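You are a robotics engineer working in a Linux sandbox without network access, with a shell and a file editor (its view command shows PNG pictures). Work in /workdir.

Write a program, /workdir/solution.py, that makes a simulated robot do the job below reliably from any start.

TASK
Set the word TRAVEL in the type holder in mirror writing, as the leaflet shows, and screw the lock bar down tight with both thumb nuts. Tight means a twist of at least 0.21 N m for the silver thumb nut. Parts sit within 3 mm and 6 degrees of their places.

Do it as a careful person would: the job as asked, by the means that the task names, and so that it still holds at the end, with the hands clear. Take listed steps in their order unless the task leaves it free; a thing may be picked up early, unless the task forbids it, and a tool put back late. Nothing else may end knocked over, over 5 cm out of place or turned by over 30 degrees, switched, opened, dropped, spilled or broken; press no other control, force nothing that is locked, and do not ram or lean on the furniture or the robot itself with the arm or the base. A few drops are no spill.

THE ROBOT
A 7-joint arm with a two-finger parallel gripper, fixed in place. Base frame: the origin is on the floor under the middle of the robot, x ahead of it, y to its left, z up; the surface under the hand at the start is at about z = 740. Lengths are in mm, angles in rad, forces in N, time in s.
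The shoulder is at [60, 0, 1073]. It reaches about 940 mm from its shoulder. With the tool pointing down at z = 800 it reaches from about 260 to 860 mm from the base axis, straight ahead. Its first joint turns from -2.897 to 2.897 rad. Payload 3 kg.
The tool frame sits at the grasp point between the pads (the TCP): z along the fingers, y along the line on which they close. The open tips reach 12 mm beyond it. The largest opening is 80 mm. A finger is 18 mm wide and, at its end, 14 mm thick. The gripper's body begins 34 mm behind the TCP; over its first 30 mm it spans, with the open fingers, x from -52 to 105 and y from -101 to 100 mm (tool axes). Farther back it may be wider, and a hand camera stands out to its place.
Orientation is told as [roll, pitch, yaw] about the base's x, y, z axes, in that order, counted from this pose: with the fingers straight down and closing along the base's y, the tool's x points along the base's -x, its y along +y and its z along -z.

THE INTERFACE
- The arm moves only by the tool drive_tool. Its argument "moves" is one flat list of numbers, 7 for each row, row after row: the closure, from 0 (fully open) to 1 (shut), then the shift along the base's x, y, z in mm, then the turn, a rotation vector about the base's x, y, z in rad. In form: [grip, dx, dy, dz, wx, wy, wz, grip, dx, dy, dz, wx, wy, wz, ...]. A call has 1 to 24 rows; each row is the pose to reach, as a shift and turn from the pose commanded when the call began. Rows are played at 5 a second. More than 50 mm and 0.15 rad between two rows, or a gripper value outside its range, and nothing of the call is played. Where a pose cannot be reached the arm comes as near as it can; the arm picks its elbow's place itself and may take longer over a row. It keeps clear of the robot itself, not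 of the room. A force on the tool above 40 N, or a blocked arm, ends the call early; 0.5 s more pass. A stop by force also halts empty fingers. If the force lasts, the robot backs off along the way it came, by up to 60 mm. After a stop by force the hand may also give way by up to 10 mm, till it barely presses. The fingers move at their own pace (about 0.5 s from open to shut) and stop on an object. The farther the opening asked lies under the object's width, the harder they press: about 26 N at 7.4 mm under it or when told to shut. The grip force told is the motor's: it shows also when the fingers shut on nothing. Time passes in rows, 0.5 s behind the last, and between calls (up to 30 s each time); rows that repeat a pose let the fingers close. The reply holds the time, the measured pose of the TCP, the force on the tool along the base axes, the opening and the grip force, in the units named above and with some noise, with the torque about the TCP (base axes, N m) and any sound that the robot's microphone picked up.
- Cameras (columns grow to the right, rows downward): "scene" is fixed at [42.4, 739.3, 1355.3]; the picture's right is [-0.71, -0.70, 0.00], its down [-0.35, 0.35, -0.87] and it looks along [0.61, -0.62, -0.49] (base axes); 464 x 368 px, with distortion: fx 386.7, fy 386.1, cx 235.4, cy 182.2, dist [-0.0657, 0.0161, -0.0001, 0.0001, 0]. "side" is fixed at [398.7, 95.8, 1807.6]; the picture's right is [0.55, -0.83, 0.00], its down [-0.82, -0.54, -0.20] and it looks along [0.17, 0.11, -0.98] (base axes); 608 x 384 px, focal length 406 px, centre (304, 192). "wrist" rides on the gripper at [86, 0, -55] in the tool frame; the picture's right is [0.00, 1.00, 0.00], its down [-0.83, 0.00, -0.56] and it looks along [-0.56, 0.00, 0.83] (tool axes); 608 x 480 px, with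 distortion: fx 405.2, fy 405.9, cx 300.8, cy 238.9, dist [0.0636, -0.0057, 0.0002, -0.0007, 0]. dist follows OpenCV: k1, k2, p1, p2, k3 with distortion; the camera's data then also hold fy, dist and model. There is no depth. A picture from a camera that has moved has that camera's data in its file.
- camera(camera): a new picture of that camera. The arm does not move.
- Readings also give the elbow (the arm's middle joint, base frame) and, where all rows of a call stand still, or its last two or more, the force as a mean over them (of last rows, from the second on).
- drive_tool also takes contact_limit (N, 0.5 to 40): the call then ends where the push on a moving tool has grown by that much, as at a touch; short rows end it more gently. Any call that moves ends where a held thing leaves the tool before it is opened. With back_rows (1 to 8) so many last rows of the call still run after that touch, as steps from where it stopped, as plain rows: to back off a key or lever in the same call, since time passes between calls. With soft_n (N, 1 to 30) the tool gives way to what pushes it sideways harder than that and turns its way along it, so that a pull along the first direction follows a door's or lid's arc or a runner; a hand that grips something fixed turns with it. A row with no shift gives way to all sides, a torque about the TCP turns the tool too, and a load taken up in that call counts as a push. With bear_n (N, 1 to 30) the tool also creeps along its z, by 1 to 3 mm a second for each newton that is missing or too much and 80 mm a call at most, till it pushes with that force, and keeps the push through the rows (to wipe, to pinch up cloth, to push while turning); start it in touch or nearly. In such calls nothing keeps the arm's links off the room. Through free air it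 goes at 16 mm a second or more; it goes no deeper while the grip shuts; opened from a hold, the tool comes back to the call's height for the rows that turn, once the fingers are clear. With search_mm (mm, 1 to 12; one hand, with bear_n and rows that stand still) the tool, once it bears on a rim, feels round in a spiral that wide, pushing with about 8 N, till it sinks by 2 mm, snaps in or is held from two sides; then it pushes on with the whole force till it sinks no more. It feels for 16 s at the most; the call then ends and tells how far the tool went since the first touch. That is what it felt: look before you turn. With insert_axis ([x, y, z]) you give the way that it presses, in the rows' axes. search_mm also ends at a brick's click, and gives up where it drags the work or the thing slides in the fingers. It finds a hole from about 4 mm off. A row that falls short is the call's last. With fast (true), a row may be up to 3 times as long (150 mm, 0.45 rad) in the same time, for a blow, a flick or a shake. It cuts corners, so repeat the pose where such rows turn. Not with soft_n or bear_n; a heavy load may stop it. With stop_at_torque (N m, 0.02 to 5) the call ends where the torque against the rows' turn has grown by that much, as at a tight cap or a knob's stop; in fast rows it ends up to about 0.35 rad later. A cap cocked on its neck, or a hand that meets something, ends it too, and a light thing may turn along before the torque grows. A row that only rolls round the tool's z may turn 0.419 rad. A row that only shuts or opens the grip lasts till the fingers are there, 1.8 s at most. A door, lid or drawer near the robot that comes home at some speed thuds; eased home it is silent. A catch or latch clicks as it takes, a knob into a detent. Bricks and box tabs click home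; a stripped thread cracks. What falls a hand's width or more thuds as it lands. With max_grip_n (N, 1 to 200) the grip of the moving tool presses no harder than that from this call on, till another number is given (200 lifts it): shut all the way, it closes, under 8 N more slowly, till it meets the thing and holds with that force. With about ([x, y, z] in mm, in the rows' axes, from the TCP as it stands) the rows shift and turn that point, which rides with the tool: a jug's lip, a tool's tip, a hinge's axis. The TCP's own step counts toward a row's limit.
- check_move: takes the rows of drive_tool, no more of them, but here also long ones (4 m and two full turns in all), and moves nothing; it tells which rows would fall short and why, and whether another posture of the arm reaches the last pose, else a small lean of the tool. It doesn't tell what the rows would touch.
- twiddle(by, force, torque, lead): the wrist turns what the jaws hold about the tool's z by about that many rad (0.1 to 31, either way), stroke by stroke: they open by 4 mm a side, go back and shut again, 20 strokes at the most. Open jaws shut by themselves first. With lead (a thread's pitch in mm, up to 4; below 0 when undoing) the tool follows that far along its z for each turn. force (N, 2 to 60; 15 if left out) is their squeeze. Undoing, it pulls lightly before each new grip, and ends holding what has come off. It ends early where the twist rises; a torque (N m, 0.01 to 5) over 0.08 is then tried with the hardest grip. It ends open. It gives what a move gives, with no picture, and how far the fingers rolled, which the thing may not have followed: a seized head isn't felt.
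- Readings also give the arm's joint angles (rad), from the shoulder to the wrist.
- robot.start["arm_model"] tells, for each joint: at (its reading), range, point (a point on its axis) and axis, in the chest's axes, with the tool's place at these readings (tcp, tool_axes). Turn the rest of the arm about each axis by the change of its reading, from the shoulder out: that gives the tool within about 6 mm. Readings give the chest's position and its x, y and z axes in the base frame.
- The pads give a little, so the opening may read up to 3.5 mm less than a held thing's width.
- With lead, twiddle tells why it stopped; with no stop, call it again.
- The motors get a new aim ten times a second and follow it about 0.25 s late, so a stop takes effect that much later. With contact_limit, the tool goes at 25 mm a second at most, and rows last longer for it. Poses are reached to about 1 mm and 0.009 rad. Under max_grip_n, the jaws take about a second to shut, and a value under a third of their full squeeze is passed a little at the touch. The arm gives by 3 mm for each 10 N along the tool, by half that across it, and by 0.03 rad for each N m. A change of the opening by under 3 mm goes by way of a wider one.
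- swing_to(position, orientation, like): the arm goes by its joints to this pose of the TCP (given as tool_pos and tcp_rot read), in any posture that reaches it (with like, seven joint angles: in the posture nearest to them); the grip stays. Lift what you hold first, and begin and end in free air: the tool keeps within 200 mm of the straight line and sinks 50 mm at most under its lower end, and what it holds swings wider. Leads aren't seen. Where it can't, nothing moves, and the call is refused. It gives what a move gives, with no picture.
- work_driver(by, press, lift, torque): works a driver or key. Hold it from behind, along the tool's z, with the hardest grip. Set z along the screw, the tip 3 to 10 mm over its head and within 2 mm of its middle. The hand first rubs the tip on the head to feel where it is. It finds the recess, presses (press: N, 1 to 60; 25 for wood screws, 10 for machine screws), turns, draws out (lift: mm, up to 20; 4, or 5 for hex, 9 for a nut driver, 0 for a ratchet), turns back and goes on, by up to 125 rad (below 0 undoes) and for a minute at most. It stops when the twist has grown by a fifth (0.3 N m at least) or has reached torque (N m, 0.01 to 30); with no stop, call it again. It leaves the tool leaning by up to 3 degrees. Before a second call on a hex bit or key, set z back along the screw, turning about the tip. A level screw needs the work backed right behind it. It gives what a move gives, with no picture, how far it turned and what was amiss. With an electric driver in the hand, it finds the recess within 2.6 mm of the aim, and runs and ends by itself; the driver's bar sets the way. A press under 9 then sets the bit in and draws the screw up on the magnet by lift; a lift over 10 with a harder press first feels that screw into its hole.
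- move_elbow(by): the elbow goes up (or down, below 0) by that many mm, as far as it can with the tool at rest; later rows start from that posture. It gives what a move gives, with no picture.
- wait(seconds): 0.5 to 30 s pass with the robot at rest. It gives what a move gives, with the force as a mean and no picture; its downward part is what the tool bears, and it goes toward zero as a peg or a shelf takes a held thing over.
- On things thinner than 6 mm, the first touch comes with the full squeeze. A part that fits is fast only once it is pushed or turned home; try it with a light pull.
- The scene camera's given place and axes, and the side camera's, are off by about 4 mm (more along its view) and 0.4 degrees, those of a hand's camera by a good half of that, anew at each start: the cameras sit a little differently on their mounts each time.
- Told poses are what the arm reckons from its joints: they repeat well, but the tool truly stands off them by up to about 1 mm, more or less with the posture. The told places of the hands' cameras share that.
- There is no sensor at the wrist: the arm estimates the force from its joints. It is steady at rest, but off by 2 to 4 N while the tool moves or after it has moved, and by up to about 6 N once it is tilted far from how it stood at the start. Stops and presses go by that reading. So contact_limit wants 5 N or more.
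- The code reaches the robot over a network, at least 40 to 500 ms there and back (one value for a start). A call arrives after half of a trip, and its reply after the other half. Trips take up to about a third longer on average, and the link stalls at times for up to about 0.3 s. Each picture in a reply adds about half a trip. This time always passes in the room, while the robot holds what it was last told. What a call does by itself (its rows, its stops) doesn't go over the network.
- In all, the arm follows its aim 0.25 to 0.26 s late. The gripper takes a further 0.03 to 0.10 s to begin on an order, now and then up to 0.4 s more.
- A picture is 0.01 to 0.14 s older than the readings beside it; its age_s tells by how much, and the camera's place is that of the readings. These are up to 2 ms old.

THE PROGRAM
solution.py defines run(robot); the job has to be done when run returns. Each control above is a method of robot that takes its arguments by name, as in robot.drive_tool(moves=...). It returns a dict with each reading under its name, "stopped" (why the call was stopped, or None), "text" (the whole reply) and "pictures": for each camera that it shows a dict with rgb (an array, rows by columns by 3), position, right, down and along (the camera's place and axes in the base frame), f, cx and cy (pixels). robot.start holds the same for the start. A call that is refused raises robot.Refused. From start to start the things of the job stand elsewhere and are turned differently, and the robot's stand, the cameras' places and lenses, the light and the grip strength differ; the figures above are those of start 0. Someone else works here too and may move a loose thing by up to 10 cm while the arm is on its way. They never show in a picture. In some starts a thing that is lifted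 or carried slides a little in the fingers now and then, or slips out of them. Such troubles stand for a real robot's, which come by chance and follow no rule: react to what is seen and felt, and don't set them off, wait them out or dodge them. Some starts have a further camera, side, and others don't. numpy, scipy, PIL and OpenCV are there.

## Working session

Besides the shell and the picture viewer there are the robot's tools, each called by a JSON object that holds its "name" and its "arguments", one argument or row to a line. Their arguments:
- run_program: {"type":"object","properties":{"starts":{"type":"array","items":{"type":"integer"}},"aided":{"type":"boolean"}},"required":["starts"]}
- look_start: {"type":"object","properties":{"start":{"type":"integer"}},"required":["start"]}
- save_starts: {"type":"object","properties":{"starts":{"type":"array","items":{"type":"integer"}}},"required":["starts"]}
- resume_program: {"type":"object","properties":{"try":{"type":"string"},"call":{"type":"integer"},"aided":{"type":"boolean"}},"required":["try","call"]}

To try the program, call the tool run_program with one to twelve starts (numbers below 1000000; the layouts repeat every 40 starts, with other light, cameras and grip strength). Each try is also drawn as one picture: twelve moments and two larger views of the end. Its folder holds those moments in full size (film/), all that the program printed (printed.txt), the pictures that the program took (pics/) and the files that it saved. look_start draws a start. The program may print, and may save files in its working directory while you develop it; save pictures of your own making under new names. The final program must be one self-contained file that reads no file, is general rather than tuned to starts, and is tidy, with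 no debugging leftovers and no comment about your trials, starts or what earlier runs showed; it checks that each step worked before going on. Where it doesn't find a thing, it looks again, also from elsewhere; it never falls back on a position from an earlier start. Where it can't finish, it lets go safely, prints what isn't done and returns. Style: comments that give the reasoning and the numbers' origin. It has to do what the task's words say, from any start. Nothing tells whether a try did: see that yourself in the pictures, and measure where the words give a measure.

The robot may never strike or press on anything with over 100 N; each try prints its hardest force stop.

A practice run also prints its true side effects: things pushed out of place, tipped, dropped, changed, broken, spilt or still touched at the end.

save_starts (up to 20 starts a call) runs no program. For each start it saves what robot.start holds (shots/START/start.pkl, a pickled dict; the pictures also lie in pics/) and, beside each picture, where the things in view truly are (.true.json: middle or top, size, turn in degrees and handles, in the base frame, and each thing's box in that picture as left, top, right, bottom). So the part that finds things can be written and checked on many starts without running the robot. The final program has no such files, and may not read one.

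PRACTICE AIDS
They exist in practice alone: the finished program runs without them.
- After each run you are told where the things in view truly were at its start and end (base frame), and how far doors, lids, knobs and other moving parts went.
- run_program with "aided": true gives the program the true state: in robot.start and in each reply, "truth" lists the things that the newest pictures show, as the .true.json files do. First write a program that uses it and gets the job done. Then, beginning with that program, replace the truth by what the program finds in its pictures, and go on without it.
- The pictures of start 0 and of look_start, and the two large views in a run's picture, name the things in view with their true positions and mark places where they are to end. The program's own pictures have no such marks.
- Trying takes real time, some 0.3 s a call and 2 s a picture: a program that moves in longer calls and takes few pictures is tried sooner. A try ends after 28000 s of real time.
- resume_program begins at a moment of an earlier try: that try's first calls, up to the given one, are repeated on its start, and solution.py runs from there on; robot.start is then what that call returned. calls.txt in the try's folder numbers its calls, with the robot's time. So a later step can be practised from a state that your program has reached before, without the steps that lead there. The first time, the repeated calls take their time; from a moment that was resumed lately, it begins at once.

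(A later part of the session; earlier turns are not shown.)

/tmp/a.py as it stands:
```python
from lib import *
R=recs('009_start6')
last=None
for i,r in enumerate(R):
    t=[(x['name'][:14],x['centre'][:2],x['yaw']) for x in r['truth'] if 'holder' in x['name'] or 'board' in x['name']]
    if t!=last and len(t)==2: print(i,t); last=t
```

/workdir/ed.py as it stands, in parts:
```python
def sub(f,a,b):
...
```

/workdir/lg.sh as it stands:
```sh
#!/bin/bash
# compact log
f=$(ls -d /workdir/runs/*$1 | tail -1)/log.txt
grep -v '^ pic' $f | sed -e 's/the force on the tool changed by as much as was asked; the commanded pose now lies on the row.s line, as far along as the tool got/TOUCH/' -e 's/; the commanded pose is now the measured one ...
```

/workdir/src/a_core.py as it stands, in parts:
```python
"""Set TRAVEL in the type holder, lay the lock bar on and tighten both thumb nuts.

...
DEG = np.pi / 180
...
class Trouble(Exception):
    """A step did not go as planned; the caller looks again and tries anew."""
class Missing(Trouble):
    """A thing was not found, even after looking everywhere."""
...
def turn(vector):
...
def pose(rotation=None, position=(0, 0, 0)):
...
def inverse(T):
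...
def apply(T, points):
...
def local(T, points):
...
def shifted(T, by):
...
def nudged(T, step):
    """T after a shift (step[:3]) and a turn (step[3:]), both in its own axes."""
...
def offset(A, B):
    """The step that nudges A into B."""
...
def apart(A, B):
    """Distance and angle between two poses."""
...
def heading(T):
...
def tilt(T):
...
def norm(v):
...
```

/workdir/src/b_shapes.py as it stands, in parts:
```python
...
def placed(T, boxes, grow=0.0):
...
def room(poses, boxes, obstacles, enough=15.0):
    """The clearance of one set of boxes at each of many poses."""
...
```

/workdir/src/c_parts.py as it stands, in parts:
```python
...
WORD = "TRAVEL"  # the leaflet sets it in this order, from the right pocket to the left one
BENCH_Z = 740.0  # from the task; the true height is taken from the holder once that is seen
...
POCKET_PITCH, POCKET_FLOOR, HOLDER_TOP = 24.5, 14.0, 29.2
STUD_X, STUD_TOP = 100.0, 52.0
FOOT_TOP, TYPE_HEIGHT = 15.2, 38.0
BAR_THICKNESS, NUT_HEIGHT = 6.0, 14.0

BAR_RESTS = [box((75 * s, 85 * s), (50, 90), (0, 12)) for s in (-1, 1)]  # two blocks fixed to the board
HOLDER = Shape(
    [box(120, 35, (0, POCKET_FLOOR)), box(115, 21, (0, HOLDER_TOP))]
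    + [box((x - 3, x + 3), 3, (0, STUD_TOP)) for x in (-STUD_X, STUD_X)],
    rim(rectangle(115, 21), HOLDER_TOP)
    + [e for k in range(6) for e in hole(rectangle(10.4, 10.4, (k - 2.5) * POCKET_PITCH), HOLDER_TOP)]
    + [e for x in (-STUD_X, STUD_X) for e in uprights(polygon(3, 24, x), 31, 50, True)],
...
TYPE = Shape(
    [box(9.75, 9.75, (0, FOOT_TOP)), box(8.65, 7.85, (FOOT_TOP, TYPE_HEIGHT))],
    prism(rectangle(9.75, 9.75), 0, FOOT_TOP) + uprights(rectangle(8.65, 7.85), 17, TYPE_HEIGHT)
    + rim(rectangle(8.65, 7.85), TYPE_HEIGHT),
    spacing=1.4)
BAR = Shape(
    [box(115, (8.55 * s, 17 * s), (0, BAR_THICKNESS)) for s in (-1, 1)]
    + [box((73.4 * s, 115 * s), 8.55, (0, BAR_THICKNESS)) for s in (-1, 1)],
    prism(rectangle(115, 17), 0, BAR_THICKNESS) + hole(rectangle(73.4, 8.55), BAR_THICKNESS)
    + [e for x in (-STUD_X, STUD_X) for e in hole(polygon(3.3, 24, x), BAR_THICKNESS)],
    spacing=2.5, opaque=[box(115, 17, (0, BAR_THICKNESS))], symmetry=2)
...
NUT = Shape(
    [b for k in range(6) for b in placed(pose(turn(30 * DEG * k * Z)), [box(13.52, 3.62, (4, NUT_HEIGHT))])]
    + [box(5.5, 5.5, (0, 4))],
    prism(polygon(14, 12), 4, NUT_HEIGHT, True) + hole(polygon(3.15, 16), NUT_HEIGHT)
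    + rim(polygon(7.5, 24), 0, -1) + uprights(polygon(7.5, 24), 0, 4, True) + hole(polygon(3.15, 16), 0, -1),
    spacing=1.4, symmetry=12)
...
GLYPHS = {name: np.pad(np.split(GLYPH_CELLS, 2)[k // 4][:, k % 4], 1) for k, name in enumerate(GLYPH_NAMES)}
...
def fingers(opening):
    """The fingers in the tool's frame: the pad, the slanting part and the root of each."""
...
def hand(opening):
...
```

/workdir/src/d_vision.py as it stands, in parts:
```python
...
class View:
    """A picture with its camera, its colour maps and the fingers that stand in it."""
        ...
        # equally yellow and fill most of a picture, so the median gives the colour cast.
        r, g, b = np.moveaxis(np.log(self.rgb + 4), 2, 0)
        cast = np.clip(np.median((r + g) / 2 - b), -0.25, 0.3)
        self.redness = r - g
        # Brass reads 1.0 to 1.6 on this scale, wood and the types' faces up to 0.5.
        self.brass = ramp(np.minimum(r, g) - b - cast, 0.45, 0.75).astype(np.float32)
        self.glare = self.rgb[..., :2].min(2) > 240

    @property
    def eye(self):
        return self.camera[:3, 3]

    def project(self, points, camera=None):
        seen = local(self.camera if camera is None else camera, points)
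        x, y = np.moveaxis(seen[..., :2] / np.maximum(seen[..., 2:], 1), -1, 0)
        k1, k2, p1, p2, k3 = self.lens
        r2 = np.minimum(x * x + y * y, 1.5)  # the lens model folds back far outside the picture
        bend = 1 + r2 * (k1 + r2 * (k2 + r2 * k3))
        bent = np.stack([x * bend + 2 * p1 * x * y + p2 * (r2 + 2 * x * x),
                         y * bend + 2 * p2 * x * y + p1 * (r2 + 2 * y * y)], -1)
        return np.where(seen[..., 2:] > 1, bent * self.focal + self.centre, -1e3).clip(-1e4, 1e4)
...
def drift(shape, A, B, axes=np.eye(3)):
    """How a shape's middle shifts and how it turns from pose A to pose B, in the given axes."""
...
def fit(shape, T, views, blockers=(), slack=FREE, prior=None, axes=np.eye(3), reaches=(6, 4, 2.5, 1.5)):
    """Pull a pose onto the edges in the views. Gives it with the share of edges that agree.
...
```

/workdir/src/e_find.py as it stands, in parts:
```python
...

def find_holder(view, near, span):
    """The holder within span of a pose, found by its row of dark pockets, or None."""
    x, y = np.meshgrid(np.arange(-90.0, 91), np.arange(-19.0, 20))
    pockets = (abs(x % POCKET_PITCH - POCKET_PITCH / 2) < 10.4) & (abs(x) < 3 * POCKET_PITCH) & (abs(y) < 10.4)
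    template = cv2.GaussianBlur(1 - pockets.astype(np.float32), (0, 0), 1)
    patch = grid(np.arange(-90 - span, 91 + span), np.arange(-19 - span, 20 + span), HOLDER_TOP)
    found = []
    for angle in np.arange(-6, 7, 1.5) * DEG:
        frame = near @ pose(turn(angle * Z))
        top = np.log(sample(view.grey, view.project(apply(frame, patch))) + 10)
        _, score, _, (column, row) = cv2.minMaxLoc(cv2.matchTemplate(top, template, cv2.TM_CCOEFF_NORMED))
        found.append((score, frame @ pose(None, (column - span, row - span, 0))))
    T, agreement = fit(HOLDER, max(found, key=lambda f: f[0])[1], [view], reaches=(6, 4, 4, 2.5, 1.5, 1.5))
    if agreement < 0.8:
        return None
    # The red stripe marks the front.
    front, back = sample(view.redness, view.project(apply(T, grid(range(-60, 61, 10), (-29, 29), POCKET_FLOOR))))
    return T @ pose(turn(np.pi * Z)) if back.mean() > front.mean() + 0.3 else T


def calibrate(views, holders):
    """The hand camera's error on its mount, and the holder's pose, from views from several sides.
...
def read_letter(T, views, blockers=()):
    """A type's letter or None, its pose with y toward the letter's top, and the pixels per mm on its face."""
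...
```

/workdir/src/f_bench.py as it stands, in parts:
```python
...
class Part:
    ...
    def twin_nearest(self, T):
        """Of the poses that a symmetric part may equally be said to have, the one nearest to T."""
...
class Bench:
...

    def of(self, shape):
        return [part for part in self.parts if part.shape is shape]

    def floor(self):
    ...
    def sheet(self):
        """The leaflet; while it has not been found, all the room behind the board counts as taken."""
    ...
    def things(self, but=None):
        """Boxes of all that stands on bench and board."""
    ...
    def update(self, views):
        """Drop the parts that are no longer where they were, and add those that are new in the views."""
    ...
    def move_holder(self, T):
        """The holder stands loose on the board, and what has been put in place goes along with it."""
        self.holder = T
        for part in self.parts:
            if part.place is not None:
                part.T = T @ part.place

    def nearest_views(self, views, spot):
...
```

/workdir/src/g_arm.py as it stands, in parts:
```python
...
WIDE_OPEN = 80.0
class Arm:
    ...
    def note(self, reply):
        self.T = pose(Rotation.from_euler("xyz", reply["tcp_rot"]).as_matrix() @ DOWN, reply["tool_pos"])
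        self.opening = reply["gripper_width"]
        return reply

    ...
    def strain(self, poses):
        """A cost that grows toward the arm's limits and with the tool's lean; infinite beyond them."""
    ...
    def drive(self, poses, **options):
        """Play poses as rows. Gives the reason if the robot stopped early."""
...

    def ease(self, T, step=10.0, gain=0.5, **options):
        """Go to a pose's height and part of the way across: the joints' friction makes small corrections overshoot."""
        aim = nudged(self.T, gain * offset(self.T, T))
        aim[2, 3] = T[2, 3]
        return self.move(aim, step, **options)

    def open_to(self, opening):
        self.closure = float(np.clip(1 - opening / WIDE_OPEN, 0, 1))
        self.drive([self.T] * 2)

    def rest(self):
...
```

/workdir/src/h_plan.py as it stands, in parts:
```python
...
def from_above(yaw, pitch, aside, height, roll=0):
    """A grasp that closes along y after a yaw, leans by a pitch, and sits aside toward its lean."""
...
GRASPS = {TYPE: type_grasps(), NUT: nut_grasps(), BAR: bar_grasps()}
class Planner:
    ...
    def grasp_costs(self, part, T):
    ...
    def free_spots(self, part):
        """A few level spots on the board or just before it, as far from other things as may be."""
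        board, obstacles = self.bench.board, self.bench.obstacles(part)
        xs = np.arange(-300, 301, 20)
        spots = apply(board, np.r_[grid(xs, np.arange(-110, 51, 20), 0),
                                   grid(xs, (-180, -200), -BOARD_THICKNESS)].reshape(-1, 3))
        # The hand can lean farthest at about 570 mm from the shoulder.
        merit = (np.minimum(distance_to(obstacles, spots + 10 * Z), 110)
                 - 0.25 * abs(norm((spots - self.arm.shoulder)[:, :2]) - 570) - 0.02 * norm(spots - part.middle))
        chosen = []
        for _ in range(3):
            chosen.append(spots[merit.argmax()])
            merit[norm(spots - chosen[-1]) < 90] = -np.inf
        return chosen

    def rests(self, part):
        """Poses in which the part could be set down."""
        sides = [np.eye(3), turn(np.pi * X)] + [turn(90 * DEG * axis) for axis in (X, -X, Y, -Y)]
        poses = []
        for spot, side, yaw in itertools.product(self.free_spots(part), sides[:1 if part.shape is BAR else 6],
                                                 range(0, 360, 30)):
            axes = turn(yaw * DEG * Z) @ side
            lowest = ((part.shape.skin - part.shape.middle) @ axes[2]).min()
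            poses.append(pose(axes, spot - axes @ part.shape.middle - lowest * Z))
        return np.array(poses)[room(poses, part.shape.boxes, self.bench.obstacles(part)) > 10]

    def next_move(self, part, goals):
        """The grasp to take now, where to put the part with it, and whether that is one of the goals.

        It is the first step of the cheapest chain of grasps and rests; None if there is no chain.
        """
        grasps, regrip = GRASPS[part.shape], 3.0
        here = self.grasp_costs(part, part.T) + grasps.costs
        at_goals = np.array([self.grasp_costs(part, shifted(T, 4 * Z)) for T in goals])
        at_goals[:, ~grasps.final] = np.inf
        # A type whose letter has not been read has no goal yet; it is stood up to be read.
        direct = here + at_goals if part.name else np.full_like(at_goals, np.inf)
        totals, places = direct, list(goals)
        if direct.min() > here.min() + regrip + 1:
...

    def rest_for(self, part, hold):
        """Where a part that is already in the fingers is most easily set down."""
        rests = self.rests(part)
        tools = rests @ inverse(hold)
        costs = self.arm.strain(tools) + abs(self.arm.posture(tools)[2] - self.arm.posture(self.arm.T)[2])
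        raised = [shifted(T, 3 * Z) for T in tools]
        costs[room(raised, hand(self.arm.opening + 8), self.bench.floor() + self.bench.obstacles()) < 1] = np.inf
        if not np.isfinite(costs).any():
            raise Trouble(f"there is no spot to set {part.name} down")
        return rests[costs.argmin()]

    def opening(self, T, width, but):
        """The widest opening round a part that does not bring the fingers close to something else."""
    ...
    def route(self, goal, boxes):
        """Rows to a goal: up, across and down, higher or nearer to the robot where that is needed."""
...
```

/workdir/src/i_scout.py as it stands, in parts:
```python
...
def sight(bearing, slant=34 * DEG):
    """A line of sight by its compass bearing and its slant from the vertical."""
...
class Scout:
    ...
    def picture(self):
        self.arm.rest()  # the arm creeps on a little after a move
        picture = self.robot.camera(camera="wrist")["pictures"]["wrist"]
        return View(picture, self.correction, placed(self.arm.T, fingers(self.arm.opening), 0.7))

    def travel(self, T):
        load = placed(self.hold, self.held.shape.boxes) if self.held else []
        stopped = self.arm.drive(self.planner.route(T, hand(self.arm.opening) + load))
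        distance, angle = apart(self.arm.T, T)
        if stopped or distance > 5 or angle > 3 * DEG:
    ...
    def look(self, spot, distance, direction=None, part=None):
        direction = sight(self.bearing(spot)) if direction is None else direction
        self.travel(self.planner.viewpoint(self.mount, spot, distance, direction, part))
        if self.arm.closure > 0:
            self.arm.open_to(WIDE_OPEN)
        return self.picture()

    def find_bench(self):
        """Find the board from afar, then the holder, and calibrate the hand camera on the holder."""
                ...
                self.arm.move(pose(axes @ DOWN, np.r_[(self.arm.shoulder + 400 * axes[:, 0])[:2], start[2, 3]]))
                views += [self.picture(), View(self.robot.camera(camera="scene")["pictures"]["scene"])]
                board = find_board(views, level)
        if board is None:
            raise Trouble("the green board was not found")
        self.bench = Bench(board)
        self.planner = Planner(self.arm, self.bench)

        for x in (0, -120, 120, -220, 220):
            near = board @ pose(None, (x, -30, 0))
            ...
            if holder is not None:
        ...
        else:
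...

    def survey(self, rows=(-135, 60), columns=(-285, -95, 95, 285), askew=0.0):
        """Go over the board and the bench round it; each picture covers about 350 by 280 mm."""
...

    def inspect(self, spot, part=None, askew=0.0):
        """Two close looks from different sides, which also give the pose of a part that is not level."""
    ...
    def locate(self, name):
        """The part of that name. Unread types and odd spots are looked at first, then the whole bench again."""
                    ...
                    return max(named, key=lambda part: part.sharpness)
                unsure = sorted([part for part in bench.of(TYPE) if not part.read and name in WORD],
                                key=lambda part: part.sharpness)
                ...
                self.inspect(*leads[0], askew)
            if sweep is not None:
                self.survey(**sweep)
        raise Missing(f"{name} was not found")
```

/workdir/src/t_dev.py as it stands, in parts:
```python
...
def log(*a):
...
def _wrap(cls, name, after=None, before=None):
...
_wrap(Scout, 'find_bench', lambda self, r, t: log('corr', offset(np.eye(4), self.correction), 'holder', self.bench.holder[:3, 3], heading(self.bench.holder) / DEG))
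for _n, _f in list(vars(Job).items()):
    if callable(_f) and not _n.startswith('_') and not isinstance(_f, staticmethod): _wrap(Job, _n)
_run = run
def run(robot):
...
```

```bash
cd /workdir && cp /tmp/a.py q.py && python3 q.py; ./lg.sh 009_start6 200 | sed -n 71,100p
```

```text
0 [('type holder', [615.0, 20.0], -90.0), ('green project ', [655.0, 20.0], -90.0)]
16 [('green project ', [655.0, 20.0], -90.0), ('type holder', [615.0, 20.0], -90.0)]
21 [('type holder', [615.0, 20.0], -90.0), ('green project ', [655.0, 20.0], -90.0)]
40 [('green project ', [655.0, 20.0], -90.0), ('type holder', [615.0, 20.0], -90.0)]
41 [('type holder', [615.0, 20.0], -90.0), ('green project ', [655.0, 20.0], -90.0)]
44 [('green project ', [655.0, 20.0], -90.0), ('type holder', [615.0, 20.0], -90.0)]
45 [('type holder', [615.0, 20.0], -90.0), ('green project ', [655.0, 20.0], -90.0)]
47 [('type holder', [600.0, 19.0], -98.0), ('green project ', [655.0, 20.0], -90.0)]
plan 0.1s bar@[724.4 18.7 764.5] t0 y90 s0.0 k 262 final at [ 0. 0. 10.5] lean 0->0 cost 3.3 [584.321 0.64 1.6 ]
 update [40] 0.1s ['bar@[724.5 19. 764.5] t0 y90 s0.0'] [] doubts [([704., -49., 764.])]
hold [-0.241 -0.145 0.772 -0.004 -0.006 -0.002] 0.51 first [-0.397 -0.163 1.047 -0.002 -0.009 -0.004] 0.58 100 opening 33.3
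holder [0. 0. 0. 0. 0. 0.] 0.0
 off [ 0.016 -0.001 1.169 -0.001 0.004 0. ]
 #220 drive_tool {'contact_limit': 5} | stopped in row 5: TOUCH | time: 391.3 ; tool_pos: [615.1, 18.6, 811.6] ; ft_force: [-0.9, -0.8, 3.0] ; torque: [-0.1, 0.2, -0.09] ; gripper_width: 33.3 ; grasp_
 down [ 0.154 -0.344 -21.228 -0.001 -0.001 -0.002]
 #223 drive_tool {'bear_n': 8, 'search_mm': 3, 'insert_axis': [0, 0, -1]} | stopped in row 5: it sank and bears again, or is held from two sides | time: 398.8 ; tool_pos: [614.6, 21.2, 792.0] ; ft_for
 search [-2.565 0.382 -1.651 -0.011 -0.01 0. ]
 update [43] 0.1s ['bar@[614.1 20.4 781.4] t0 y-90 s0.0'] [] doubts [([704., -49., 764.])]
placed [-1.443 -0.451 -0.907 -0. 0. -0.004] True
plan 0.3s nut@[ 756.7 -134.1 756.9] t0 y-104 s0.0 k 360 final at [ 0. 0. 14.5] lean 0->0 cost 0.9 [629.815 0.743 0.582]
 update [44] 0.1s ['nut@[ 757.3 -133.8 757.1] t0 y-103 s0.0'] [] doubts [([704., -49., 764.])]
hold [ 0.559 0.122 0.586 -0.002 -0.003 0.001] 0.8 first [ 0.459 0.112 0.661 -0.003 -0.009 0.001] 0.68 15 opening 25.3
holder [ 0.441 -0.024 -0.019 0. 0. 0.001] 1.0
 off [ 0.267 -0.141 0.421 0.003 0.001 -0.005]
 down [ 0.545 0.354 8.022 -0.004 -0. 0.001]
 #248 twiddle {'by': 31, 'torque': 0.3, 'lead': 1.0} | the grip shut on nothing | time: 488.6 ; tool_pos: [615.4, -80.3, 814.0] ; ft_force: [1.1, -2.3, -0.7] ; mean force: [0.85, -2.36, -0.84] ; torqu
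 tw [ -0.092 -0.233 -13.18 -0.007 -0.002 0.866]
 #251 twiddle {'by': 31, 'torque': 0.3, 'lead': 1.0} | the jaws are shut, and hold nothing | time: 492.7 ; tool_pos: [615.4, -80.3, 814.0] ; ft_force: [0.8, -2.6, -1.2] ; mean force: [0.89, -2.48, -1.
 tw [ -0.092 -0.233 -13.18 -0.007 -0.002 0.866]
 #254 twiddle {'by': 31, 'torque': 0.3, 'lead': 1.0} | the jaws are shut, and hold nothing | time: 496.8 ; tool_pos: [615.4, -80.3, 814.0] ; ft_force: [0.8, -2.5, -1.1] ; mean force: [0.74, -2.32, -1.
 tw [ -0.092 -0.233 -13.18 -0.007 -0.002 0.866]
 #257 twiddle {'by': 31, 'torque': 0.3, 'lead': 1.0} | the jaws are shut, and hold nothing | time: 500.8 ; tool_pos: [615.4, -80.3, 814.0] ; ft_force: [0.3, -1.9, -1.4] ; mean force: [0.47, -2.05, -1.
 tw [ -0.092 -0.233 -13.18 -0.007 -0.002 0.866]
 #260 twiddle {'by': 31, 'torque': 0.3, 'lead': 1.0} | the jaws are shut, and hold nothing | time: 504.8 ; tool_pos: [615.4, -80.3, 814.0] ; ft_force: [0.4, -2.0, -1.7] ; mean force: [0.4, -1.89, -1.7
 tw [ -0.092 -0.233 -13.18 -0.007 -0.002 0.866]
 #263 twiddle {'by': 31, 'torque': 0.3, 'lead': 1.0} | the jaws are shut, and hold nothing | time: 508.8 ; tool_pos: [615.4, -80.3, 814.0] ; ft_force: [0.3, -1.8, -1.8] ; mean force: [0.56, -1.83, -1.
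 tw [ -0.092 -0.233 -13.18 -0.007 -0.002 0.866]
 #266 twiddle {'by': 31, 'torque': 0.3, 'lead': 1.0} | the jaws are shut, and hold nothing | time: 512.9 ; tool_pos: [615.4, -80.3, 814.0] ; ft_force: [0.2, -1.8, -1.9] ; mean force: [0.19, -2.12, -1.
```

```bash
cd /workdir && cat > src/j_job.py <<'E'


# ---------------------------------------------------------------- handling

# Starting points for finding a part that has slid in the fingers, the smallest slides first.
SLIDES = sorted(itertools.product((0, -4, 4, -8, 8), (0, 3, 6, 9), np.array([0, -10, 10, -22, 22]) * DEG),
                key=lambda slide: norm(np.multiply(slide, (1, 1, 25))))
# The height in the holder at which each part's underside meets its guides.
ENTRY = {TYPE: HOLDER_TOP, BAR: STUD_TOP, NUT: STUD_TOP}

# The pads ride over a nut's corners at a twist of 15 mm times the grip force: 7.2 mm from the
# width of a flat, the rest from friction. So the grip works as a slipping clutch, which gives
# 0.3 N m at 20 N and, capped at 35 N to spare the thread, 0.5 N m at the most.
SLIP_LEVER, NUT_GRIP, TIGHT = 0.015, 35, 0.21


class Handler(Scout):
    """Grips, carries, inserts and screws."""

    def pick(self, part, k):
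        """Grip a part and lift it. Gives False if a last look shows that the plan no longer fits."""
        arm, bench, grasps = self.arm, self.bench, GRASPS[part.shape]
        planned, name, width = part.T, part.name, grasps.widths[k]
        self.travel(shifted(planned @ grasps.poses[k], 50 * Z))
        bench.update([self.picture()])
        if part not in bench.parts or part.name != name:
            return False
        part.T = part.twin_nearest(planned)
        distance, angle = apart(planned, part.T)
        if distance > 5 or angle > 8 * DEG or not np.isfinite(self.planner.grasp_costs(part, part.T)[k]):
            return False

        target = part.T @ grasps.poses[k]
        arm.open_to(self.planner.opening(target, width, part))
        arm.move(shifted(target, 30 * Z), 10, contact_limit=10)
        stopped = arm.ease(shifted(target, 10 * Z), contact_limit=7) or arm.ease(target, 3, contact_limit=7)
        if not stopped:
            arm.open_to(0)
        if stopped or not width - 6 < arm.opening < width + 3:
            self.planner.failures.append(target)
            raise Trouble(f"the grip on {part} failed")
        bench.parts.remove(part)
        self.held, self.hold = part, inverse(arm.T) @ part.T
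        if arm.move(shifted(arm.T, 25 * Z), 8):
            raise Trouble(f"{part} was not lifted")
        return True

    def check_hold(self):
        """Measure how the part sits in the fingers. Gives the view, and whether the part was made out."""
        arm, part = self.arm, self.held
        view = self.picture()
        if arm.opening < 3:
            raise Trouble(f"{part} slipped out of the fingers")
        shape, expected, axes = part.shape, arm.T @ self.hold, arm.T[:3, :3]
        blockers = self.bench.blockers(expected[:3, 3])
        # The pads let a part slide along x and z and pitch; the pair of them may stand 2 mm to one side.
        loose, tight = np.array([3, 3, 3, 0.005, 0.1, 0.005]), np.array([0.25, 3, 0.25, 0.005, 0.004, 0.005])
        view.fingers = placed(arm.T, fingers(arm.opening + 5))
        fits = []
        for x, z, pitch in SLIDES:
            guess = nudged(arm.T, np.array([x, 0, z, 0, pitch, 0])) @ self.hold
            fits.append(fit(shape, guess, [view], blockers, loose, axes=axes, reaches=(9, 6, 4, 2.5, 1.5)))
            if len(fits) in (1, 15) and max(agreement for _, agreement in fits) > (0.8 if len(fits) == 1 else 0.65):
                break
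        T, first = max(fits, key=lambda f: f[1])
        moved = drift(shape, expected, T, axes)
        slid = norm(moved[[0, 2]]) > 1.5 or abs(moved[4]) > 3 * DEG
        view.fingers = placed(arm.T @ pose(None, local(arm.T, apply(T, shape.middle)) * Y), fingers(arm.opening + 1.5))
        T, agreement = fit(shape, T, [view], blockers, loose if slid else tight, T if slid else expected, axes, (3, 2, 1.5))
        log("hold", drift(shape, expected, T, axes), round(agreement, 2), "first", moved, round(first, 2), len(fits), "opening", arm.opening)
        if agreement > 0.4:
            self.hold = inverse(arm.T) @ T
        view.fingers = placed(np.eye(4), view.fingers + placed(T, shape.boxes), 1.0 if agreement > 0.4 else 15.0)
        return view, agreement > 0.4

    def release(self):
        arm, part = self.arm, self.held
        part.T = arm.T @ self.hold
        arm.open_to(min(arm.opening + 9, self.planner.opening(arm.T, arm.opening + 1.5, None)))
        self.bench.parts.append(part)
        self.held = None
        arm.move(shifted(arm.T, 50 * Z), 10)

    def set_down(self, rest):
        """Put the held part on a free spot; another is chosen if something has come to stand there."""
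        arm, part = self.arm, self.held
        for _ in range(3):
            self.travel(shifted(rest @ inverse(self.hold), 45 * Z))
            self.bench.update([self.check_hold()[0]])
            if self.planner.can_put(part, self.hold, rest) and room(rest, part.shape.boxes, self.bench.things()) > 3:
                break
            rest = self.planner.rest_for(part, self.hold)
        else:
            raise Trouble(f"there is no spot to set {part} down")
        target = rest @ inverse(self.hold)
        if not arm.move(shifted(target, 5 * Z), 10, contact_limit=8):
            arm.ease(shifted(target, -0.5 * Z), 1, contact_limit=5)
        self.release()
        part.T, part.closeness = rest, 0.0

    def insert(self, place):
        """Lower the held part to a place in the holder's frame, feeling for the way in where it catches."""
        arm, bench, part = self.arm, self.bench, self.held
        entry, clear = ENTRY[part.shape] - place[2, 3], STUD_TOP + 10 - place[2, 3]

        def at(height, aside=0.0):
            return bench.holder @ shifted(place, (0, aside, height)) @ inverse(self.hold)

        def height():
            return arm.T[2, 3] - at(0)[2, 3]

        for search in (3, 3, 5):
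            # The bar would hide the whole holder, so it is held to one side for the picture.
            self.travel(at(clear, -40.0 * (part.shape is BAR)))
            view, made_out = self.check_hold()
            if not made_out or not self.planner.can_put(part, self.hold, bench.holder @ place):
                raise Trouble(f"{part} sits badly in the fingers")
            if not bench.follow_holder(view):
                self.seek_holder(bench.holder)
                continue
            arm.move(at(clear - 4), 10)
            arm.ease(at(entry + 5), contact_limit=6)
            arm.ease(at(entry + 2), 2, contact_limit=6)
            log(" off", offset(at(entry + 2), arm.T))
            arm.ease(at(-1), 1.2, contact_limit=5)
            log(" down", offset(at(0), arm.T))
            if height() > 4:
                arm.drive([arm.T] * 5, bear_n=8, search_mm=search, insert_axis=[0, 0, -1])
                log(" search", offset(at(0), arm.T))
                if 2 < height() < entry - 2:
                    arm.move(shifted(arm.T, -height() * Z), 1.2, contact_limit=6)
                    log(" on", offset(at(0), arm.T))
            if height() < entry - 5:
                return self.release()
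            arm.move(shifted(arm.T, (clear - height()) * Z), 5)
        raise Trouble(f"{part} does not go in")

    def screw(self, nut):
        """Run a nut down its stud till the pads slip over it. Gives the twist reached, 0 if they never do."""
        arm = self.arm
        # The end type stands 30 mm from the stud and taller than the nut, so the fingers stay within
        # 30 degrees of crosswise. With their tips 3.5 mm over the bar, the pads span the nut's whole travel.
        stud = self.bench.holder @ pose(None, nut.place[:3, 3] * X)
        strokes = [np.array([stud @ from_above(yaw + end, 0, 0, NUT_SEAT + 15.5) for end in (30, -30)])
                   for yaw in (0, 180)]
        start = min(strokes, key=lambda ends: arm.strain(ends).sum() + apart(arm.T, ends[0])[1] / 10)[0]
        self.travel(shifted(start, 30 * Z))
        arm.open_to(35)
        if arm.ease(start, 3, contact_limit=7):
            raise Trouble("the fingers do not pass the nut")
        twists = []
        # The nut needs six or seven turns. Slipping tightens it a little more the second and third time.
        for _ in range(60):
            arm.open_to(0, max_grip_n=NUT_GRIP)
            widths, grips = [arm.opening], []
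            for _ in range(3):
                arm.drive([pose(turn(-10 * k * DEG * Z) @ arm.T[:3, :3], arm.T[:3, 3] - 0.08 * k * Z) for k in (1, 2)])
                widths, grips = widths + [arm.opening], grips + [arm.grip]
            log("  stroke", widths, grips[-1], offset(start, arm.T)[:3].round(1))
            arm.open_to(34, max_grip_n=200)
            if not 22 < min(widths) < 30:
                raise Trouble("the nut is not between the fingers")
            if (widths - np.minimum.accumulate(widths)).max() > 0.55:
                twists.append(SLIP_LEVER * np.median(grips))
            else:
                twists = twists[:-1]
            if len(twists) == 3:
                break
            arm.ease(start)
        arm.move(shifted(arm.T, 50 * Z), 10)
        return min(twists) if len(twists) == 3 else 0.0

    def get_clear(self):
        """Get the hand empty and off the bench. Gives the spot that it was over."""
        arm = self.arm
        arm.rest()
        if self.held and arm.opening < 3:
            self.held = None
        if not self.held and arm.grip > 3:
            arm.open_to(arm.opening + 6, max_grip_n=200)
        below = np.r_[arm.T[:2, 3], self.bench.board[2, 3]]
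        arm.move(shifted(arm.T, max(0.0, below[2] + 100 - arm.T[2, 3]) * Z), 10)
        if self.held:
            self.set_down(self.planner.rest_for(self.held, self.hold))
        return below
E
cat > src/k_job.py <<'E'


# ---------------------------------------------------------------- the job

class Job(Handler):
    def __init__(self, robot):
        super().__init__(robot)
        self.tight = []  # the nuts that have been tightened

    def advance(self, name, place):
        """Take a part one step nearer to its place. Gives the part once it is seen to be there."""
        bench = self.bench
        part = self.locate(name)
        if not part.read or part.closeness < 2 and (tilt(part.T) > 3 * DEG or not part.closeness):
            self.inspect(part.middle, part)
            if part not in bench.parts or part.name not in (name, None):
                return None
        distance, angle = apart(bench.holder @ place, part.twin_nearest(bench.holder @ place))
        if distance > 2 or angle > (16 if part.shape is NUT else 5) * DEG:
            move = self.planner.next_move(part, [bench.holder @ place @ twin for twin in part.shape.twins])
            if move is None:
                part.closeness = 0.0
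                raise Trouble(f"there is no way to grip {part}")
            k, goal, final = move
            if not self.pick(part, k):
                return None
            if not final:
                return self.set_down(goal)
            self.insert(inverse(bench.holder) @ goal)
        bench.put(part, place)
        if not self.confirm([part]):
            raise Trouble(f"{part} does not sit in its place")
        return part

    def persist(self, step, tries):
        """Repeat a step till it gives something. After a mishap, get clear and look at the spot first."""
        mishap = None
        for _ in range(tries):
            try:
                if mishap:
                    spot = self.get_clear()
                    self.bench.update([self.look(spot, 240, sight(self.bearing(spot) + side * DEG))
                                       for side in (-40, 20)])
                    mishap = None
                result = step()
                if result:
                    return result
            except Missing:
                raise
            except (Trouble, self.robot.Refused) as trouble:
                log("mishap:", trouble)
                mishap = trouble
        raise Trouble(mishap or "the part was never where it had been seen")

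    def bring(self, name, place):
        return self.persist(lambda: self.advance(name, place), 16)

    def tighten(self, nut):
        twist = self.screw(nut)
        if twist < TIGHT:
            raise Trouble(f"the nut took a twist of only {twist:.2f} N m")
        self.bench.put(nut, pose(None, (nut.place[0, 3], 0, NUT_SEAT)))
        return twist

    def work(self):
        self.find_bench()
        self.survey()
        bench = self.bench
        # The whole word is read once more before the bar covers it.
        for _ in range(3):
            for k, letter in enumerate(WORD):
                if letter not in [part.name for part in bench.assembled]:
                    self.bring(letter, pose(None, ((2.5 - k) * POCKET_PITCH, 0, POCKET_FLOOR)))
            if self.confirm(bench.assembled):
                break
        else:
            raise Trouble("the types do not stay in their pockets")
        self.bring("bar", pose(None, HOLDER_TOP * Z))
        for x in (STUD_X, -STUD_X):
            nut = self.bring("nut", pose(None, (x, 0, THREAD_START)))
            twist = self.persist(lambda: self.tighten(nut), 3)
            if not self.confirm([nut]):
                raise Trouble("a nut turns no further, but is not down on the bar")
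            self.tight.append(nut)
            print(f"The nut is down on the bar, with a twist of about {twist:.2f} N m.")
        if not self.confirm(bench.assembled):
            raise Trouble("the last look does not show every part in its place")

    def undone(self):
        names = [part.name for part in self.bench.assembled] if self.bench else []
        tight = sum(nut in self.bench.parts for nut in self.tight)
        return ([f"type {letter}" for letter in WORD if letter not in names]
                + ["the lock bar"] * ("bar" not in names) + [f"{2 - tight} of the thumb nuts"] * (tight < 2))


def run(robot):
    job = Job(robot)
    try:
        job.work()
        print(f"{WORD} is set, and both thumb nuts hold the lock bar down tight.")
    except (Trouble, robot.Refused) as trouble:
        print(f"Stopped, since {trouble}. Not done: {', '.join(job.undone())}.")
        if job.bench is not None:
            try:
                job.get_clear()
            except (Trouble, robot.Refused):
                job.arm.put_down()
E
cat > q.py <<'E'
from ed import sub
sub('c_','''BAR_THICKNESS, NUT_HEIGHT = 6.0, 14.0
''','''BAR_THICKNESS, NUT_HEIGHT = 6.0, 14.0
THREAD_START, NUT_SEAT = 42.0, 36.0  # a nut's underside where the thread takes it, and on the bar; found by touch
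''')
sub('g_','''        self.opening = reply["gripper_width"]
''','''        self.opening, self.grip = reply["gripper_width"], reply["grasp_force"]
''')
sub('g_','''    def ease(self, T, step=10.0, gain=0.5, **options):
        """Go to a pose's height and part of the way across: the joints' friction makes small corrections overshoot."""
        aim = nudged(self.T, gain * offset(self.T, T))
''','''    def ease(self, T, step=10.0, **options):
        """Go to a pose's height and roll, but only half way across: joint friction makes small corrections overshoot."""
        aim = nudged(self.T, offset(self.T, T) * (0.5, 0.5, 0.5, 0.5, 0.5, 1))
''')
sub('g_','''    def open_to(self, opening):
        self.closure = float(np.clip(1 - opening / WIDE_OPEN, 0, 1))
        self.drive([self.T] * 2)
''','''    def open_to(self, opening, **options):
        self.closure = float(np.clip(1 - opening / WIDE_OPEN, 0, 1))
        self.drive([self.T] * 2, **options)

    def put_down(self):
        """The last resort for letting go: sink till something bears the load, open a little and rise."""
        self.move(shifted(self.T, (BENCH_Z - self.T[2, 3]) * Z), 2, contact_limit=6)
        self.open_to(self.opening + 8)
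        self.move(shifted(self.T, 80 * Z), 10)
''')
sub('h_','''    def rest_for(self, part, hold):''','''    def can_put(self, part, hold, T):
        """Whether the hand has the reach and the room to let go of a held part at a pose."""
        tool = shifted(T @ inverse(hold), 3 * Z)
        around = self.bench.floor() + self.bench.things() + self.bench.sheet()
        return np.isfinite(self.arm.strain(tool)) and room(tool, hand(self.arm.opening + 3), around)[0] > 0

    def rest_for(self, part, hold):''')
sub('h_','def can_put(self, part, hold, T)','def can_put(self, hold, T)')
sub('j_','can_put(part, self.hold, rest)','can_put(self.hold, rest)')
sub('j_','can_put(part, self.hold, bench','can_put(self.hold, bench')
sub('h_','set {part.name} down','set {part} down')
sub('f_','''    @property
    def read(self):''','''    def __str__(self):
        return f"type {self.name or 'of unknown letter'}" if self.shape is TYPE else f"the {self.name}"

    @property
    def read(self):''')
sub('f_','''    def of(self, shape):''','''    @property
    def assembled(self):
        return [part for part in self.parts if part.place is not None]

    def of(self, shape):''')
sub('f_','''        for part in self.parts:
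            if part.place is not None:
                part.T = T @ part.place
''','''        for part in self.assembled:
            part.T = T @ part.place

    def follow_holder(self, view):
        """Fit the holder anew and tell whether the view bears it out."""
        others = [b for part in self.parts for b in placed(part.T, part.shape.boxes, 0.7)]
        T, agreement = fit(HOLDER, self.holder, [view], others, np.array([2, 2, 0.3, 0.0005, 0.0005, 0.02]),
                           reaches=(9, 6, 4, 2.5, 1.5))
        log("holder", offset(self.holder, T), round(agreement, 2))
        if agreement > 0.75:
            self.move_holder(T)
        return agreement > 0.75

    def put(self, part, place):
        part.place, part.T = place, self.holder @ place

    def in_place(self, part, view):
        """Whether a view shows a part home in its place, and a type with its letter the right way up."""
        blockers = self.blockers(part.middle, part, 150)
        # Its guides hold the part sideways, so what a misfit can tell is that it stands proud.
        guesses = [part.T @ pose(turn(angle * DEG * Z)) for angle in ((0, 10, 20) if part.shape is NUT else (0,))]
        T, agreement = max((fit(part.shape, guess, [view], blockers, np.array([0.3, 0.3, 2, 0.005, 0.005, 0.03]))
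                            for guess in guesses), key=lambda f: f[1])
        off = norm((T - part.T)[:3, 3])
        log(" in_place", part, offset(part.T, T), round(agreement, 2), read_letter(T, [view], blockers)[::2] if part.shape is TYPE else "")
        if part.shape is TYPE:
            letter, upright, _ = read_letter(T, [view], blockers)
            if letter != part.name or apart(upright, part.T)[1] > 6 * DEG:
                return False
        return agreement > 0.55 and off < 2.2
''')
sub('e_','''def find_holder(view, near, span):
    """The holder within span of a pose, found by its row of dark pockets, or None."""''','''def find_holder(view, near, span, content=()):
    """The holder within span of a pose, found by its row of dark pockets, or None. content are boxes in it."""''')
sub('e_','np.arange(-6, 7, 1.5) * DEG','np.arange(-span, span + 1, 5) * 0.3 * DEG')
sub('e_','''    T, agreement = fit(HOLDER, max(found, key=lambda f: f[0])[1], [view], reaches=(6, 4, 4, 2.5, 1.5, 1.5))
''','''    T, agreement = max((fit(HOLDER, guess, [view], placed(guess, content, 1.5), reaches=(8, 6, 4, 4, 2.5, 1.5, 1.5))
                        for guess in (max(found, key=lambda f: f[0])[1], near)), key=lambda f: f[1])
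''')
sub('i_','''        return View(picture, self.correction, placed(self.arm.T, fingers(self.arm.opening), 0.7))

    def travel(self, T):
        load = placed(self.hold, self.held.shape.boxes) if self.held else []
        stopped = self.arm.drive(self.planner.route(T, hand(self.arm.opening) + load))
''','''        return View(picture, self.correction, placed(self.arm.T, fingers(self.arm.opening) + self.load(), 0.7))

    def load(self):
        return placed(self.hold, self.held.shape.boxes) if self.held else []

    def travel(self, T):
        stopped = self.arm.drive(self.planner.route(T, hand(self.arm.opening) + self.load()))
''')
sub('i_','if self.arm.closure > 0:','if self.arm.closure > 0 and not self.held:')
s=open('src/i_scout.py').read()
a=s.index('        for x in (0, -120, 120, -220, 220):'); b=s.index('    def survey(')
s=s[:a]+'''        for _ in range(3):
            views = [self.seek_holder(board @ pose(None, (0, -30, 0)))]
            holders = [self.bench.holder]
            for bearing, slant in ((-80, 34), (0, 8), (0, 40), (90, 34), (45, 20), (-45, 20), (130, 34)):
                direction = sight(heading(holders[0]) + (90 + bearing) * DEG, slant * DEG)
                view = self.look(apply(holders[0], HOLDER_TOP * Z), 185, direction)
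                seen = find_holder(view, holders[0], 20)
                if seen is not None:
                    views, holders = views + [view], holders + [seen]
                if len(views) == 5:
                    self.correction, self.bench.holder = calibrate(views, holders)
                    board[2, 3] = self.bench.holder[2, 3]
                    return
        raise Missing("the type holder could not be measured")

    def seek_holder(self, near):
        """Look for the holder round a pose. Gives the view that shows it."""
        content = [b for part in self.bench.assembled for b in placed(part.place, part.shape.boxes)]
        for x in (0, -120, 120, -220, 220):
            guess = near @ pose(None, x * X)
            view = self.look(apply(guess, HOLDER_TOP * Z), 290)
            holder = find_holder(view, guess, 110, content)
            if holder is not None:
                self.bench.move_holder(holder)
                return view
        raise Missing("the type holder was not found")

'''+s[b:]
s=s.replace('''            if sweep is not None:
                self.survey(**sweep)''','''            # The spares stand upright, so a fallen type whose face cannot be seen belongs to the word.
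            fallen = [part for part in unsure if not part.name and tilt(part.T) > 20 * DEG]
            if fallen:
                return fallen[0]
            if sweep is not None:
                self.survey(**sweep)''').replace('and name in WORD]','and name in GLYPHS]')
s+='''
    def confirm(self, parts):
        """Whether the parts are seen in their places, from here or else from elsewhere. The others are forgotten."""
        bench = self.bench
        for side in (None, 0, -50, 50):
            spot = np.mean([part.middle for part in parts], 0)
            if side is None:
                view = self.picture()
            else:
                view = self.look(spot, 190, sight(heading(bench.holder) + (90 + side) * DEG))
            if bench.follow_holder(view):
                parts = [part for part in parts if not bench.in_place(part, view)]
            elif side == 0:
                self.seek_holder(bench.holder)
            if not parts:
                return True
        bench.parts = [part for part in bench.parts if part not in parts]
        bench.doubts += [part.middle for part in parts]
        return False
'''
open('src/i_scout.py','w').write(s)
sub('t_dev','''for _n, _f in list(vars(Job).items()):
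    if callable(_f) and not _n.startswith('_') and not isinstance(_f, staticmethod): _wrap(Job, _n)
''','''_wrap(Job, 'bring', None, lambda self, name, *a: log('==== bring', name))
''')
E
cat ed.py; python3 q.py && ./build.sh dev
```

```text
def sub(f,a,b):
    f='/workdir/src/'+[x for x in __import__('os').listdir('/workdir/src') if x.startswith(f)][0]
    s=open(f).read(); assert s.count(a)==1,(f,a,s.count(a)); open(f,'w').write(s.replace(a,b))
1857 solution.py
```

{"name": "run_program", "arguments": {
  "starts": [1],
  "aided": true
}}

```text
start 1: the program ran to its end; ended at 1107 s after 618 calls; force stops 0; side effects: none; picture: runs/016_start1/film.png
truly, at the start (base frame, mm): brass letter v type middle [585.0, 118.0, 769.0], turned 137.0 degrees; brass letter e type middle [741.0, 491.0, 769.0], turned -81.0 degrees; brass letter t type middle [724.0, 315.0, 769.0], turned 102.0 degrees; brass letter a type middle [566.0, 160.0, 769.0], turned -99.0 degrees; brass letter l type middle [616.0, -146.0, 769.0], turned 175.0 degrees; brass letter r type middle [838.0, 208.0, 769.0], turned -22.0 degrees; lock bar middle [775.0, 170.0, 765.0], turned -90.0 degrees; silver thumb nut middle [605.0, 376.0, 757.0], turned -158.0 degrees; silver thumb nut middle [796.0, -98.0, 757.0], turned 34.0 degrees; brass letter f type middle [705.0, -20.0, 769.0], turned -90.0 degrees
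truly, at the end (base frame, mm): brass letter v type middle [665.0, 182.0, 783.0], turned -90.0 degrees; brass letter e type middle [503.0, 451.0, 750.0], turned 60.0 degrees; brass letter t type middle [665.0, 109.0, 783.0], turned -90.0 degrees; brass letter a type middle [665.0, 158.0, 783.0], turned -89.0 degrees; brass letter l type middle [616.0, -146.0, 769.0], turned 175.0 degrees; brass letter r type middle [665.0, 134.0, 783.0], turned -90.0 degrees; lock bar middle [775.0, 170.0, 765.0], turned -90.0 degrees; silver thumb nut middle [605.0, 376.0, 757.0], turned -158.0 degrees; silver thumb nut middle [796.0, -98.0, 757.0], turned 34.0 degrees; brass letter k type middle [635.0, 420.0, 769.0], turned -90.0 degrees; type holder middle [665.0, 170.0, 776.0], turned -90.0 degrees; green project board middle [705.0, 170.0, 751.0], turned -90.0 degrees
Stopped, since the part was never where it had been seen. Not done: type E, type L, the lock bar, 2 of the thumb nuts.
```

```bash
cd /workdir; ./lg.sh start1 170 | grep -v "^ update\|^ #\| off " | awk '/stroke/{n++; if(n%6==1||/XX/)print; next}1' | head -150
```

```text
corr [ 1.554 -0.326 0.825 0.001 0.001 -0.002] holder [665.535 169.707 749.614] -89.97518125993652
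survey
==== bring T
plan 0.0s T@[724.6 314.6 767.9] t0 y103 s1.9 k 109 final at [ 0. 0. 31.5] lean 15->15 cost 0.2 [666.747 0.961 -1.258]
TROUBLE in travel the hand did not get there (stopped in row 11: the held thing left the tool)
mishap: the hand did not get there (stopped in row 11: the held thing left the tool)
plan 0.0s T@[723.7 295.5 768.1] t0 y84 s1.4 k 109 final at [ 0. 0. 31.5] lean 15->15 cost 0.3 [672.289 1.057 -0.978]
hold [-1.856 0.906 -0.483 0.003 -0.008 0. ] 0.93 first [-1.95 0.912 -0.397 0.002 -0.007 0. ] 0.83 15 opening 15.8
holder [ 0.291 -0.105 0.023 0. -0. -0.001] 0.97
 down [ 0.33 0.205 0.295 0.001 0.001 -0.002]
holder [-0.333 -0.099 -0.127 0. -0. 0. ] 0.95
 in_place type T [ 0.097 0.026 -1.376 -0.001 0.002 -0.004] 0.86 ('T', np.float64(2.608493752136212))
==== bring R
inspect
plan 0.0s R@[838.1 207.7 768.6] t0 y-22 s2.1 k 511 final at [ 0. 0. 31.5] lean 15->15 cost 0.3 [685.897 0.723 -2.412]
hold [-0.45 -0.691 -0.182 0.001 -0.005 0. ] 0.84 first [-0.773 -0.694 0.091 0. -0.016 0. ] 0.84 1 opening 15.8
holder [ 0.02 0.193 0.264 0. -0. 0.001] 0.98
 down [-0.064 0.164 -0.458 0.001 0.002 -0.001]
holder [-0.228 -0.112 -0.113 0. -0. -0. ] 0.95
 in_place type R [ 0.136 0.081 0.437 -0.003 0.003 0.006] 0.7 ('R', np.float64(2.627132899170499))
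==== bring A
plan 0.0s A@[566.4 159.6 768.3] t0 y-98 s1.6 k 501 final at [ 0. 0. 31.5] lean 0->0 cost 0.1 [451.115 0.387 -1.118]
hold [ 0.185 -0.609 0.13 -0.003 -0.001 0.002] 0.76 first [ 0.625 -0.606 -0.123 -0.003 -0.03 0.001] 0.79 15 opening 15.8
holder [ 0.137 0.24 0.158 0. -0. -0. ] 0.99
 down [ -0.531 -0.359 -14.162 0.001 -0.001 -0. ]
 search [ 0.525 0.422 0.342 0.004 -0.007 -0.01 ]
holder [ 0.04 -0.069 -0.043 0. 0. -0. ] 0.94
 in_place type A [ 0.068 0.122 -0.109 -0. 0. -0.013] 0.56 ('A', np.float64(2.360466847317607))
==== bring V
plan 0.0s V@[585.8 117.8 768.4] t0 y136 s3.3 k 501 final at [ 0. 0. 31.5] lean 0->0 cost 0.1 [458.878 0.402 0.985]
hold [ 2.069 -0.304 0.12 0.003 -0.04 -0. ] 0.79 first [ 1.952 -0.324 0.195 0.002 -0.041 0. ] 0.78 15 opening 15.8
holder [ 0.211 0.06 -0.134 -0. 0. -0. ] 1.0
 down [-0.146 -0.15 -0.256 0.001 0.002 -0.005]
holder [-0.127 -0.141 -0.002 0. -0. 0. ] 0.94
 in_place type V [ 0.061 0.217 0.283 -0.001 0. 0.017] 0.75 ('V', np.float64(2.4764838749630873))
==== bring E
inspect
plan 2.1s E@[741.1 490.8 768.2] t0 y-83 s2.1 k 280 REST [504. 290. 740.] t0 at [ 0. 0. 31.5] lean 30->30 cost 0.6 [686.758 0.436 0.681]
hold [-0.259 -0.394 4.777 0.002 0.394 -0.001] 0.65 first [-0.207 -0.435 3.593 -0. 0.315 0. ] 0.66 100 opening 15.8
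hold [-1.036 0.395 0.031 0. -0.113 -0. ] 0.62 first [-1.234 0.321 0.292 0. -0.108 -0.001] 0.66 15 opening 15.8
inspect
inspect
inspect
inspect
inspect
inspect
inspect
plan 2.2s None@[497.1 454.3 748.4] t96 y-28 s0.0 k 35 REST [520. 441. 749.] t90 at [-7. 0. 9.] lean 6->0 cost 0.4 [550.64 0.503 -1.784]
hold [-0.021 0.625 0.076 -0. -0.003 0.001] 0.71 first [-0.397 0.635 -0.402 0.001 -0.037 0. ] 0.84 1 opening 19.7
inspect
inspect
plan 1.9s None@[503.4 450.3 748.6] t96 y-27 s0.0 k 35 REST [520. 441. 749.] t90 at [-7. 0. 9.] lean 6->0 cost 0.4 [551.47 0.501 -1.79 ]
hold [-0.065 0.102 0.126 -0.001 -0.003 0. ] 0.71 first [-0.616 0.107 -0.323 0. -0.039 -0.001] 0.87 1 opening 19.7
inspect
inspect
plan 2.2s None@[503.4 450.5 748.4] t96 y-27 s0.0 k 35 REST [520. 441. 749.] t90 at [-7. 0. 9.] lean 6->0 cost 0.4 [551.932 0.503 -1.792]
hold [-0.066 -0.119 -0.118 -0.001 -0.002 0. ] 0.72 first [-0.317 -0.109 -0.713 0.001 -0.034 -0.001] 0.86 1 opening 19.7
inspect
inspect
plan 2.1s None@[503.6 450. 748.5] t96 y-27 s0.0 k 35 REST [520. 441. 749.] t90 at [-7. 0. 9.] lean 6->0 cost 0.4 [551.538 0.501 -1.792]
hold [-0.082 -0.799 -0.182 -0.001 -0.001 -0. ] 0.71 first [-0.449 -0.793 -0.853 0.001 -0.04 -0.001] 0.84 1 opening 19.7
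inspect
inspect
plan 2.1s None@[503.9 450.5 748.3] t96 y-28 s0.0 k 35 REST [520. 441. 749.] t90 at [-7. 0. 9.] lean 6->0 cost 0.5 [552.588 0.506 -1.792]
hold [-0.191 0.05 -0.145 -0.002 -0.001 0. ] 0.76 first [-0.363 0.057 -0.532 0.001 -0.036 -0.001] 0.86 1 opening 19.7
inspect
inspect
plan 2.1s None@[503.5 450.5 748.7] t96 y-28 s0.0 k 24 REST [520. 441. 749.] t90 at [-7.5 0. 31.5] lean 2->8 cost 0.7 [552.92 0.541 -1.821]
hold [-0.159 -0.069 -0.163 0. 0.005 0. ] 0.68 first [ 0.585 -0.04 -0.876 -0.002 0.033 0.001] 0.78 15 opening 15.8
inspect
inspect
plan 2.0s None@[502.9 451.3 748.4] t96 y-27 s0.0 k 35 REST [520. 441. 749.] t90 at [-7. 0. 9.] lean 6->0 cost 0.5 [552.247 0.504 -1.795]
hold [-0.069 0.12 -0.149 -0. -0. 0. ] 0.72 first [-0.558 0.143 -0.809 -0. -0.04 -0.001] 0.85 1 opening 19.7
inspect
inspect
plan 2.0s None@[503.1 450.3 748.4] t96 y-28 s0.0 k 35 REST [520. 441. 749.] t90 at [-7. 0. 9.] lean 6->0 cost 0.4 [551.964 0.506 -1.786]
hold [-0.172 0.03 -0.224 -0. -0.001 0.001] 0.7 first [-0.542 0.053 -0.828 0.001 -0.038 -0. ] 0.84 1 opening 19.7
inspect
inspect
plan 2.0s None@[502.9 450.4 748.5] t96 y-27 s0.0 k 35 REST [520. 441. 749.] t90 at [-7. 0. 9.] lean 6->0 cost 0.4 [551.508 0.502 -1.786]
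hold [-0.223 0.571 -0.102 0. -0.002 -0.001] 0.69 first [-0.702 0.58 -0.634 0.001 -0.04 -0.002] 0.88 1 opening 19.7
inspect
inspect
plan 2.0s None@[503. 451.3 748.2] t96 y-27 s0.0 k 35 REST [520. 441. 749.] t90 at [-7. 0. 9.] lean 6->0 cost 0.5 [552.397 0.505 -1.786]
hold [-0.029 0.248 -0.027 -0.001 -0.002 0. ] 0.69 first [-0.313 0.264 -0.622 0.001 -0.037 -0.001] 0.84 1 opening 19.7
inspect
inspect
plan 2.0s None@[503.8 450.8 748.4] t96 y-27 s0.0 k 35 REST [520. 441. 749.] t90 at [-7. 0. 9.] lean 6->0 cost 0.5 [552.342 0.504 -1.787]
hold [-0.053 0.372 -0.09 -0.001 -0.002 0.001] 0.7 first [-0.343 0.384 -0.71 0. -0.037 -0. ] 0.85 1 opening 19.7
inspect
inspect
plan 2.3s None@[503.6 450.2 748.7] t96 y-27 s0.0 k 24 REST [520. 441. 749.] t90 at [-7.5 0. 31.5] lean 1->8 cost 0.8 [552.55 0.539 -1.82 ]
hold [-0.102 -0.063 -0.017 -0. 0.003 0.005] 0.62 first [ 0.241 -0.04 -0.353 -0.001 0.03 0.007] 0.77 15 opening 15.8
inspect
inspect
plan 2.3s None@[503.7 451. 748.4] t96 y-26 s0.0 k 35 REST [520. 441. 749.] t90 at [-7. 0. 9.] lean 6->0 cost 0.5 [552.154 0.501 -1.792]
hold [-0.066 0.323 -0. -0.002 -0.003 0. ] 0.69 first [-0.423 0.328 -0.552 -0. -0.038 -0.001] 0.85 1 opening 19.7
inspect
inspect
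plan 2.1s None@[503.9 450.7 748.6] t96 y-28 s0.0 k 24 REST [520. 441. 749.] t90 at [-7.5 0. 31.5] lean 1->8 cost 0.8 [553.154 0.54 -1.814]
hold [-0.311 -0.043 -0.331 0. 0.006 0.003] 0.64 first [ 0.036 -0.032 -0.742 -0.001 0.033 0.003] 0.77 15 opening 15.8
TROUBLE in bring the part was never where it had been seen
END cpu 86.672107304
```

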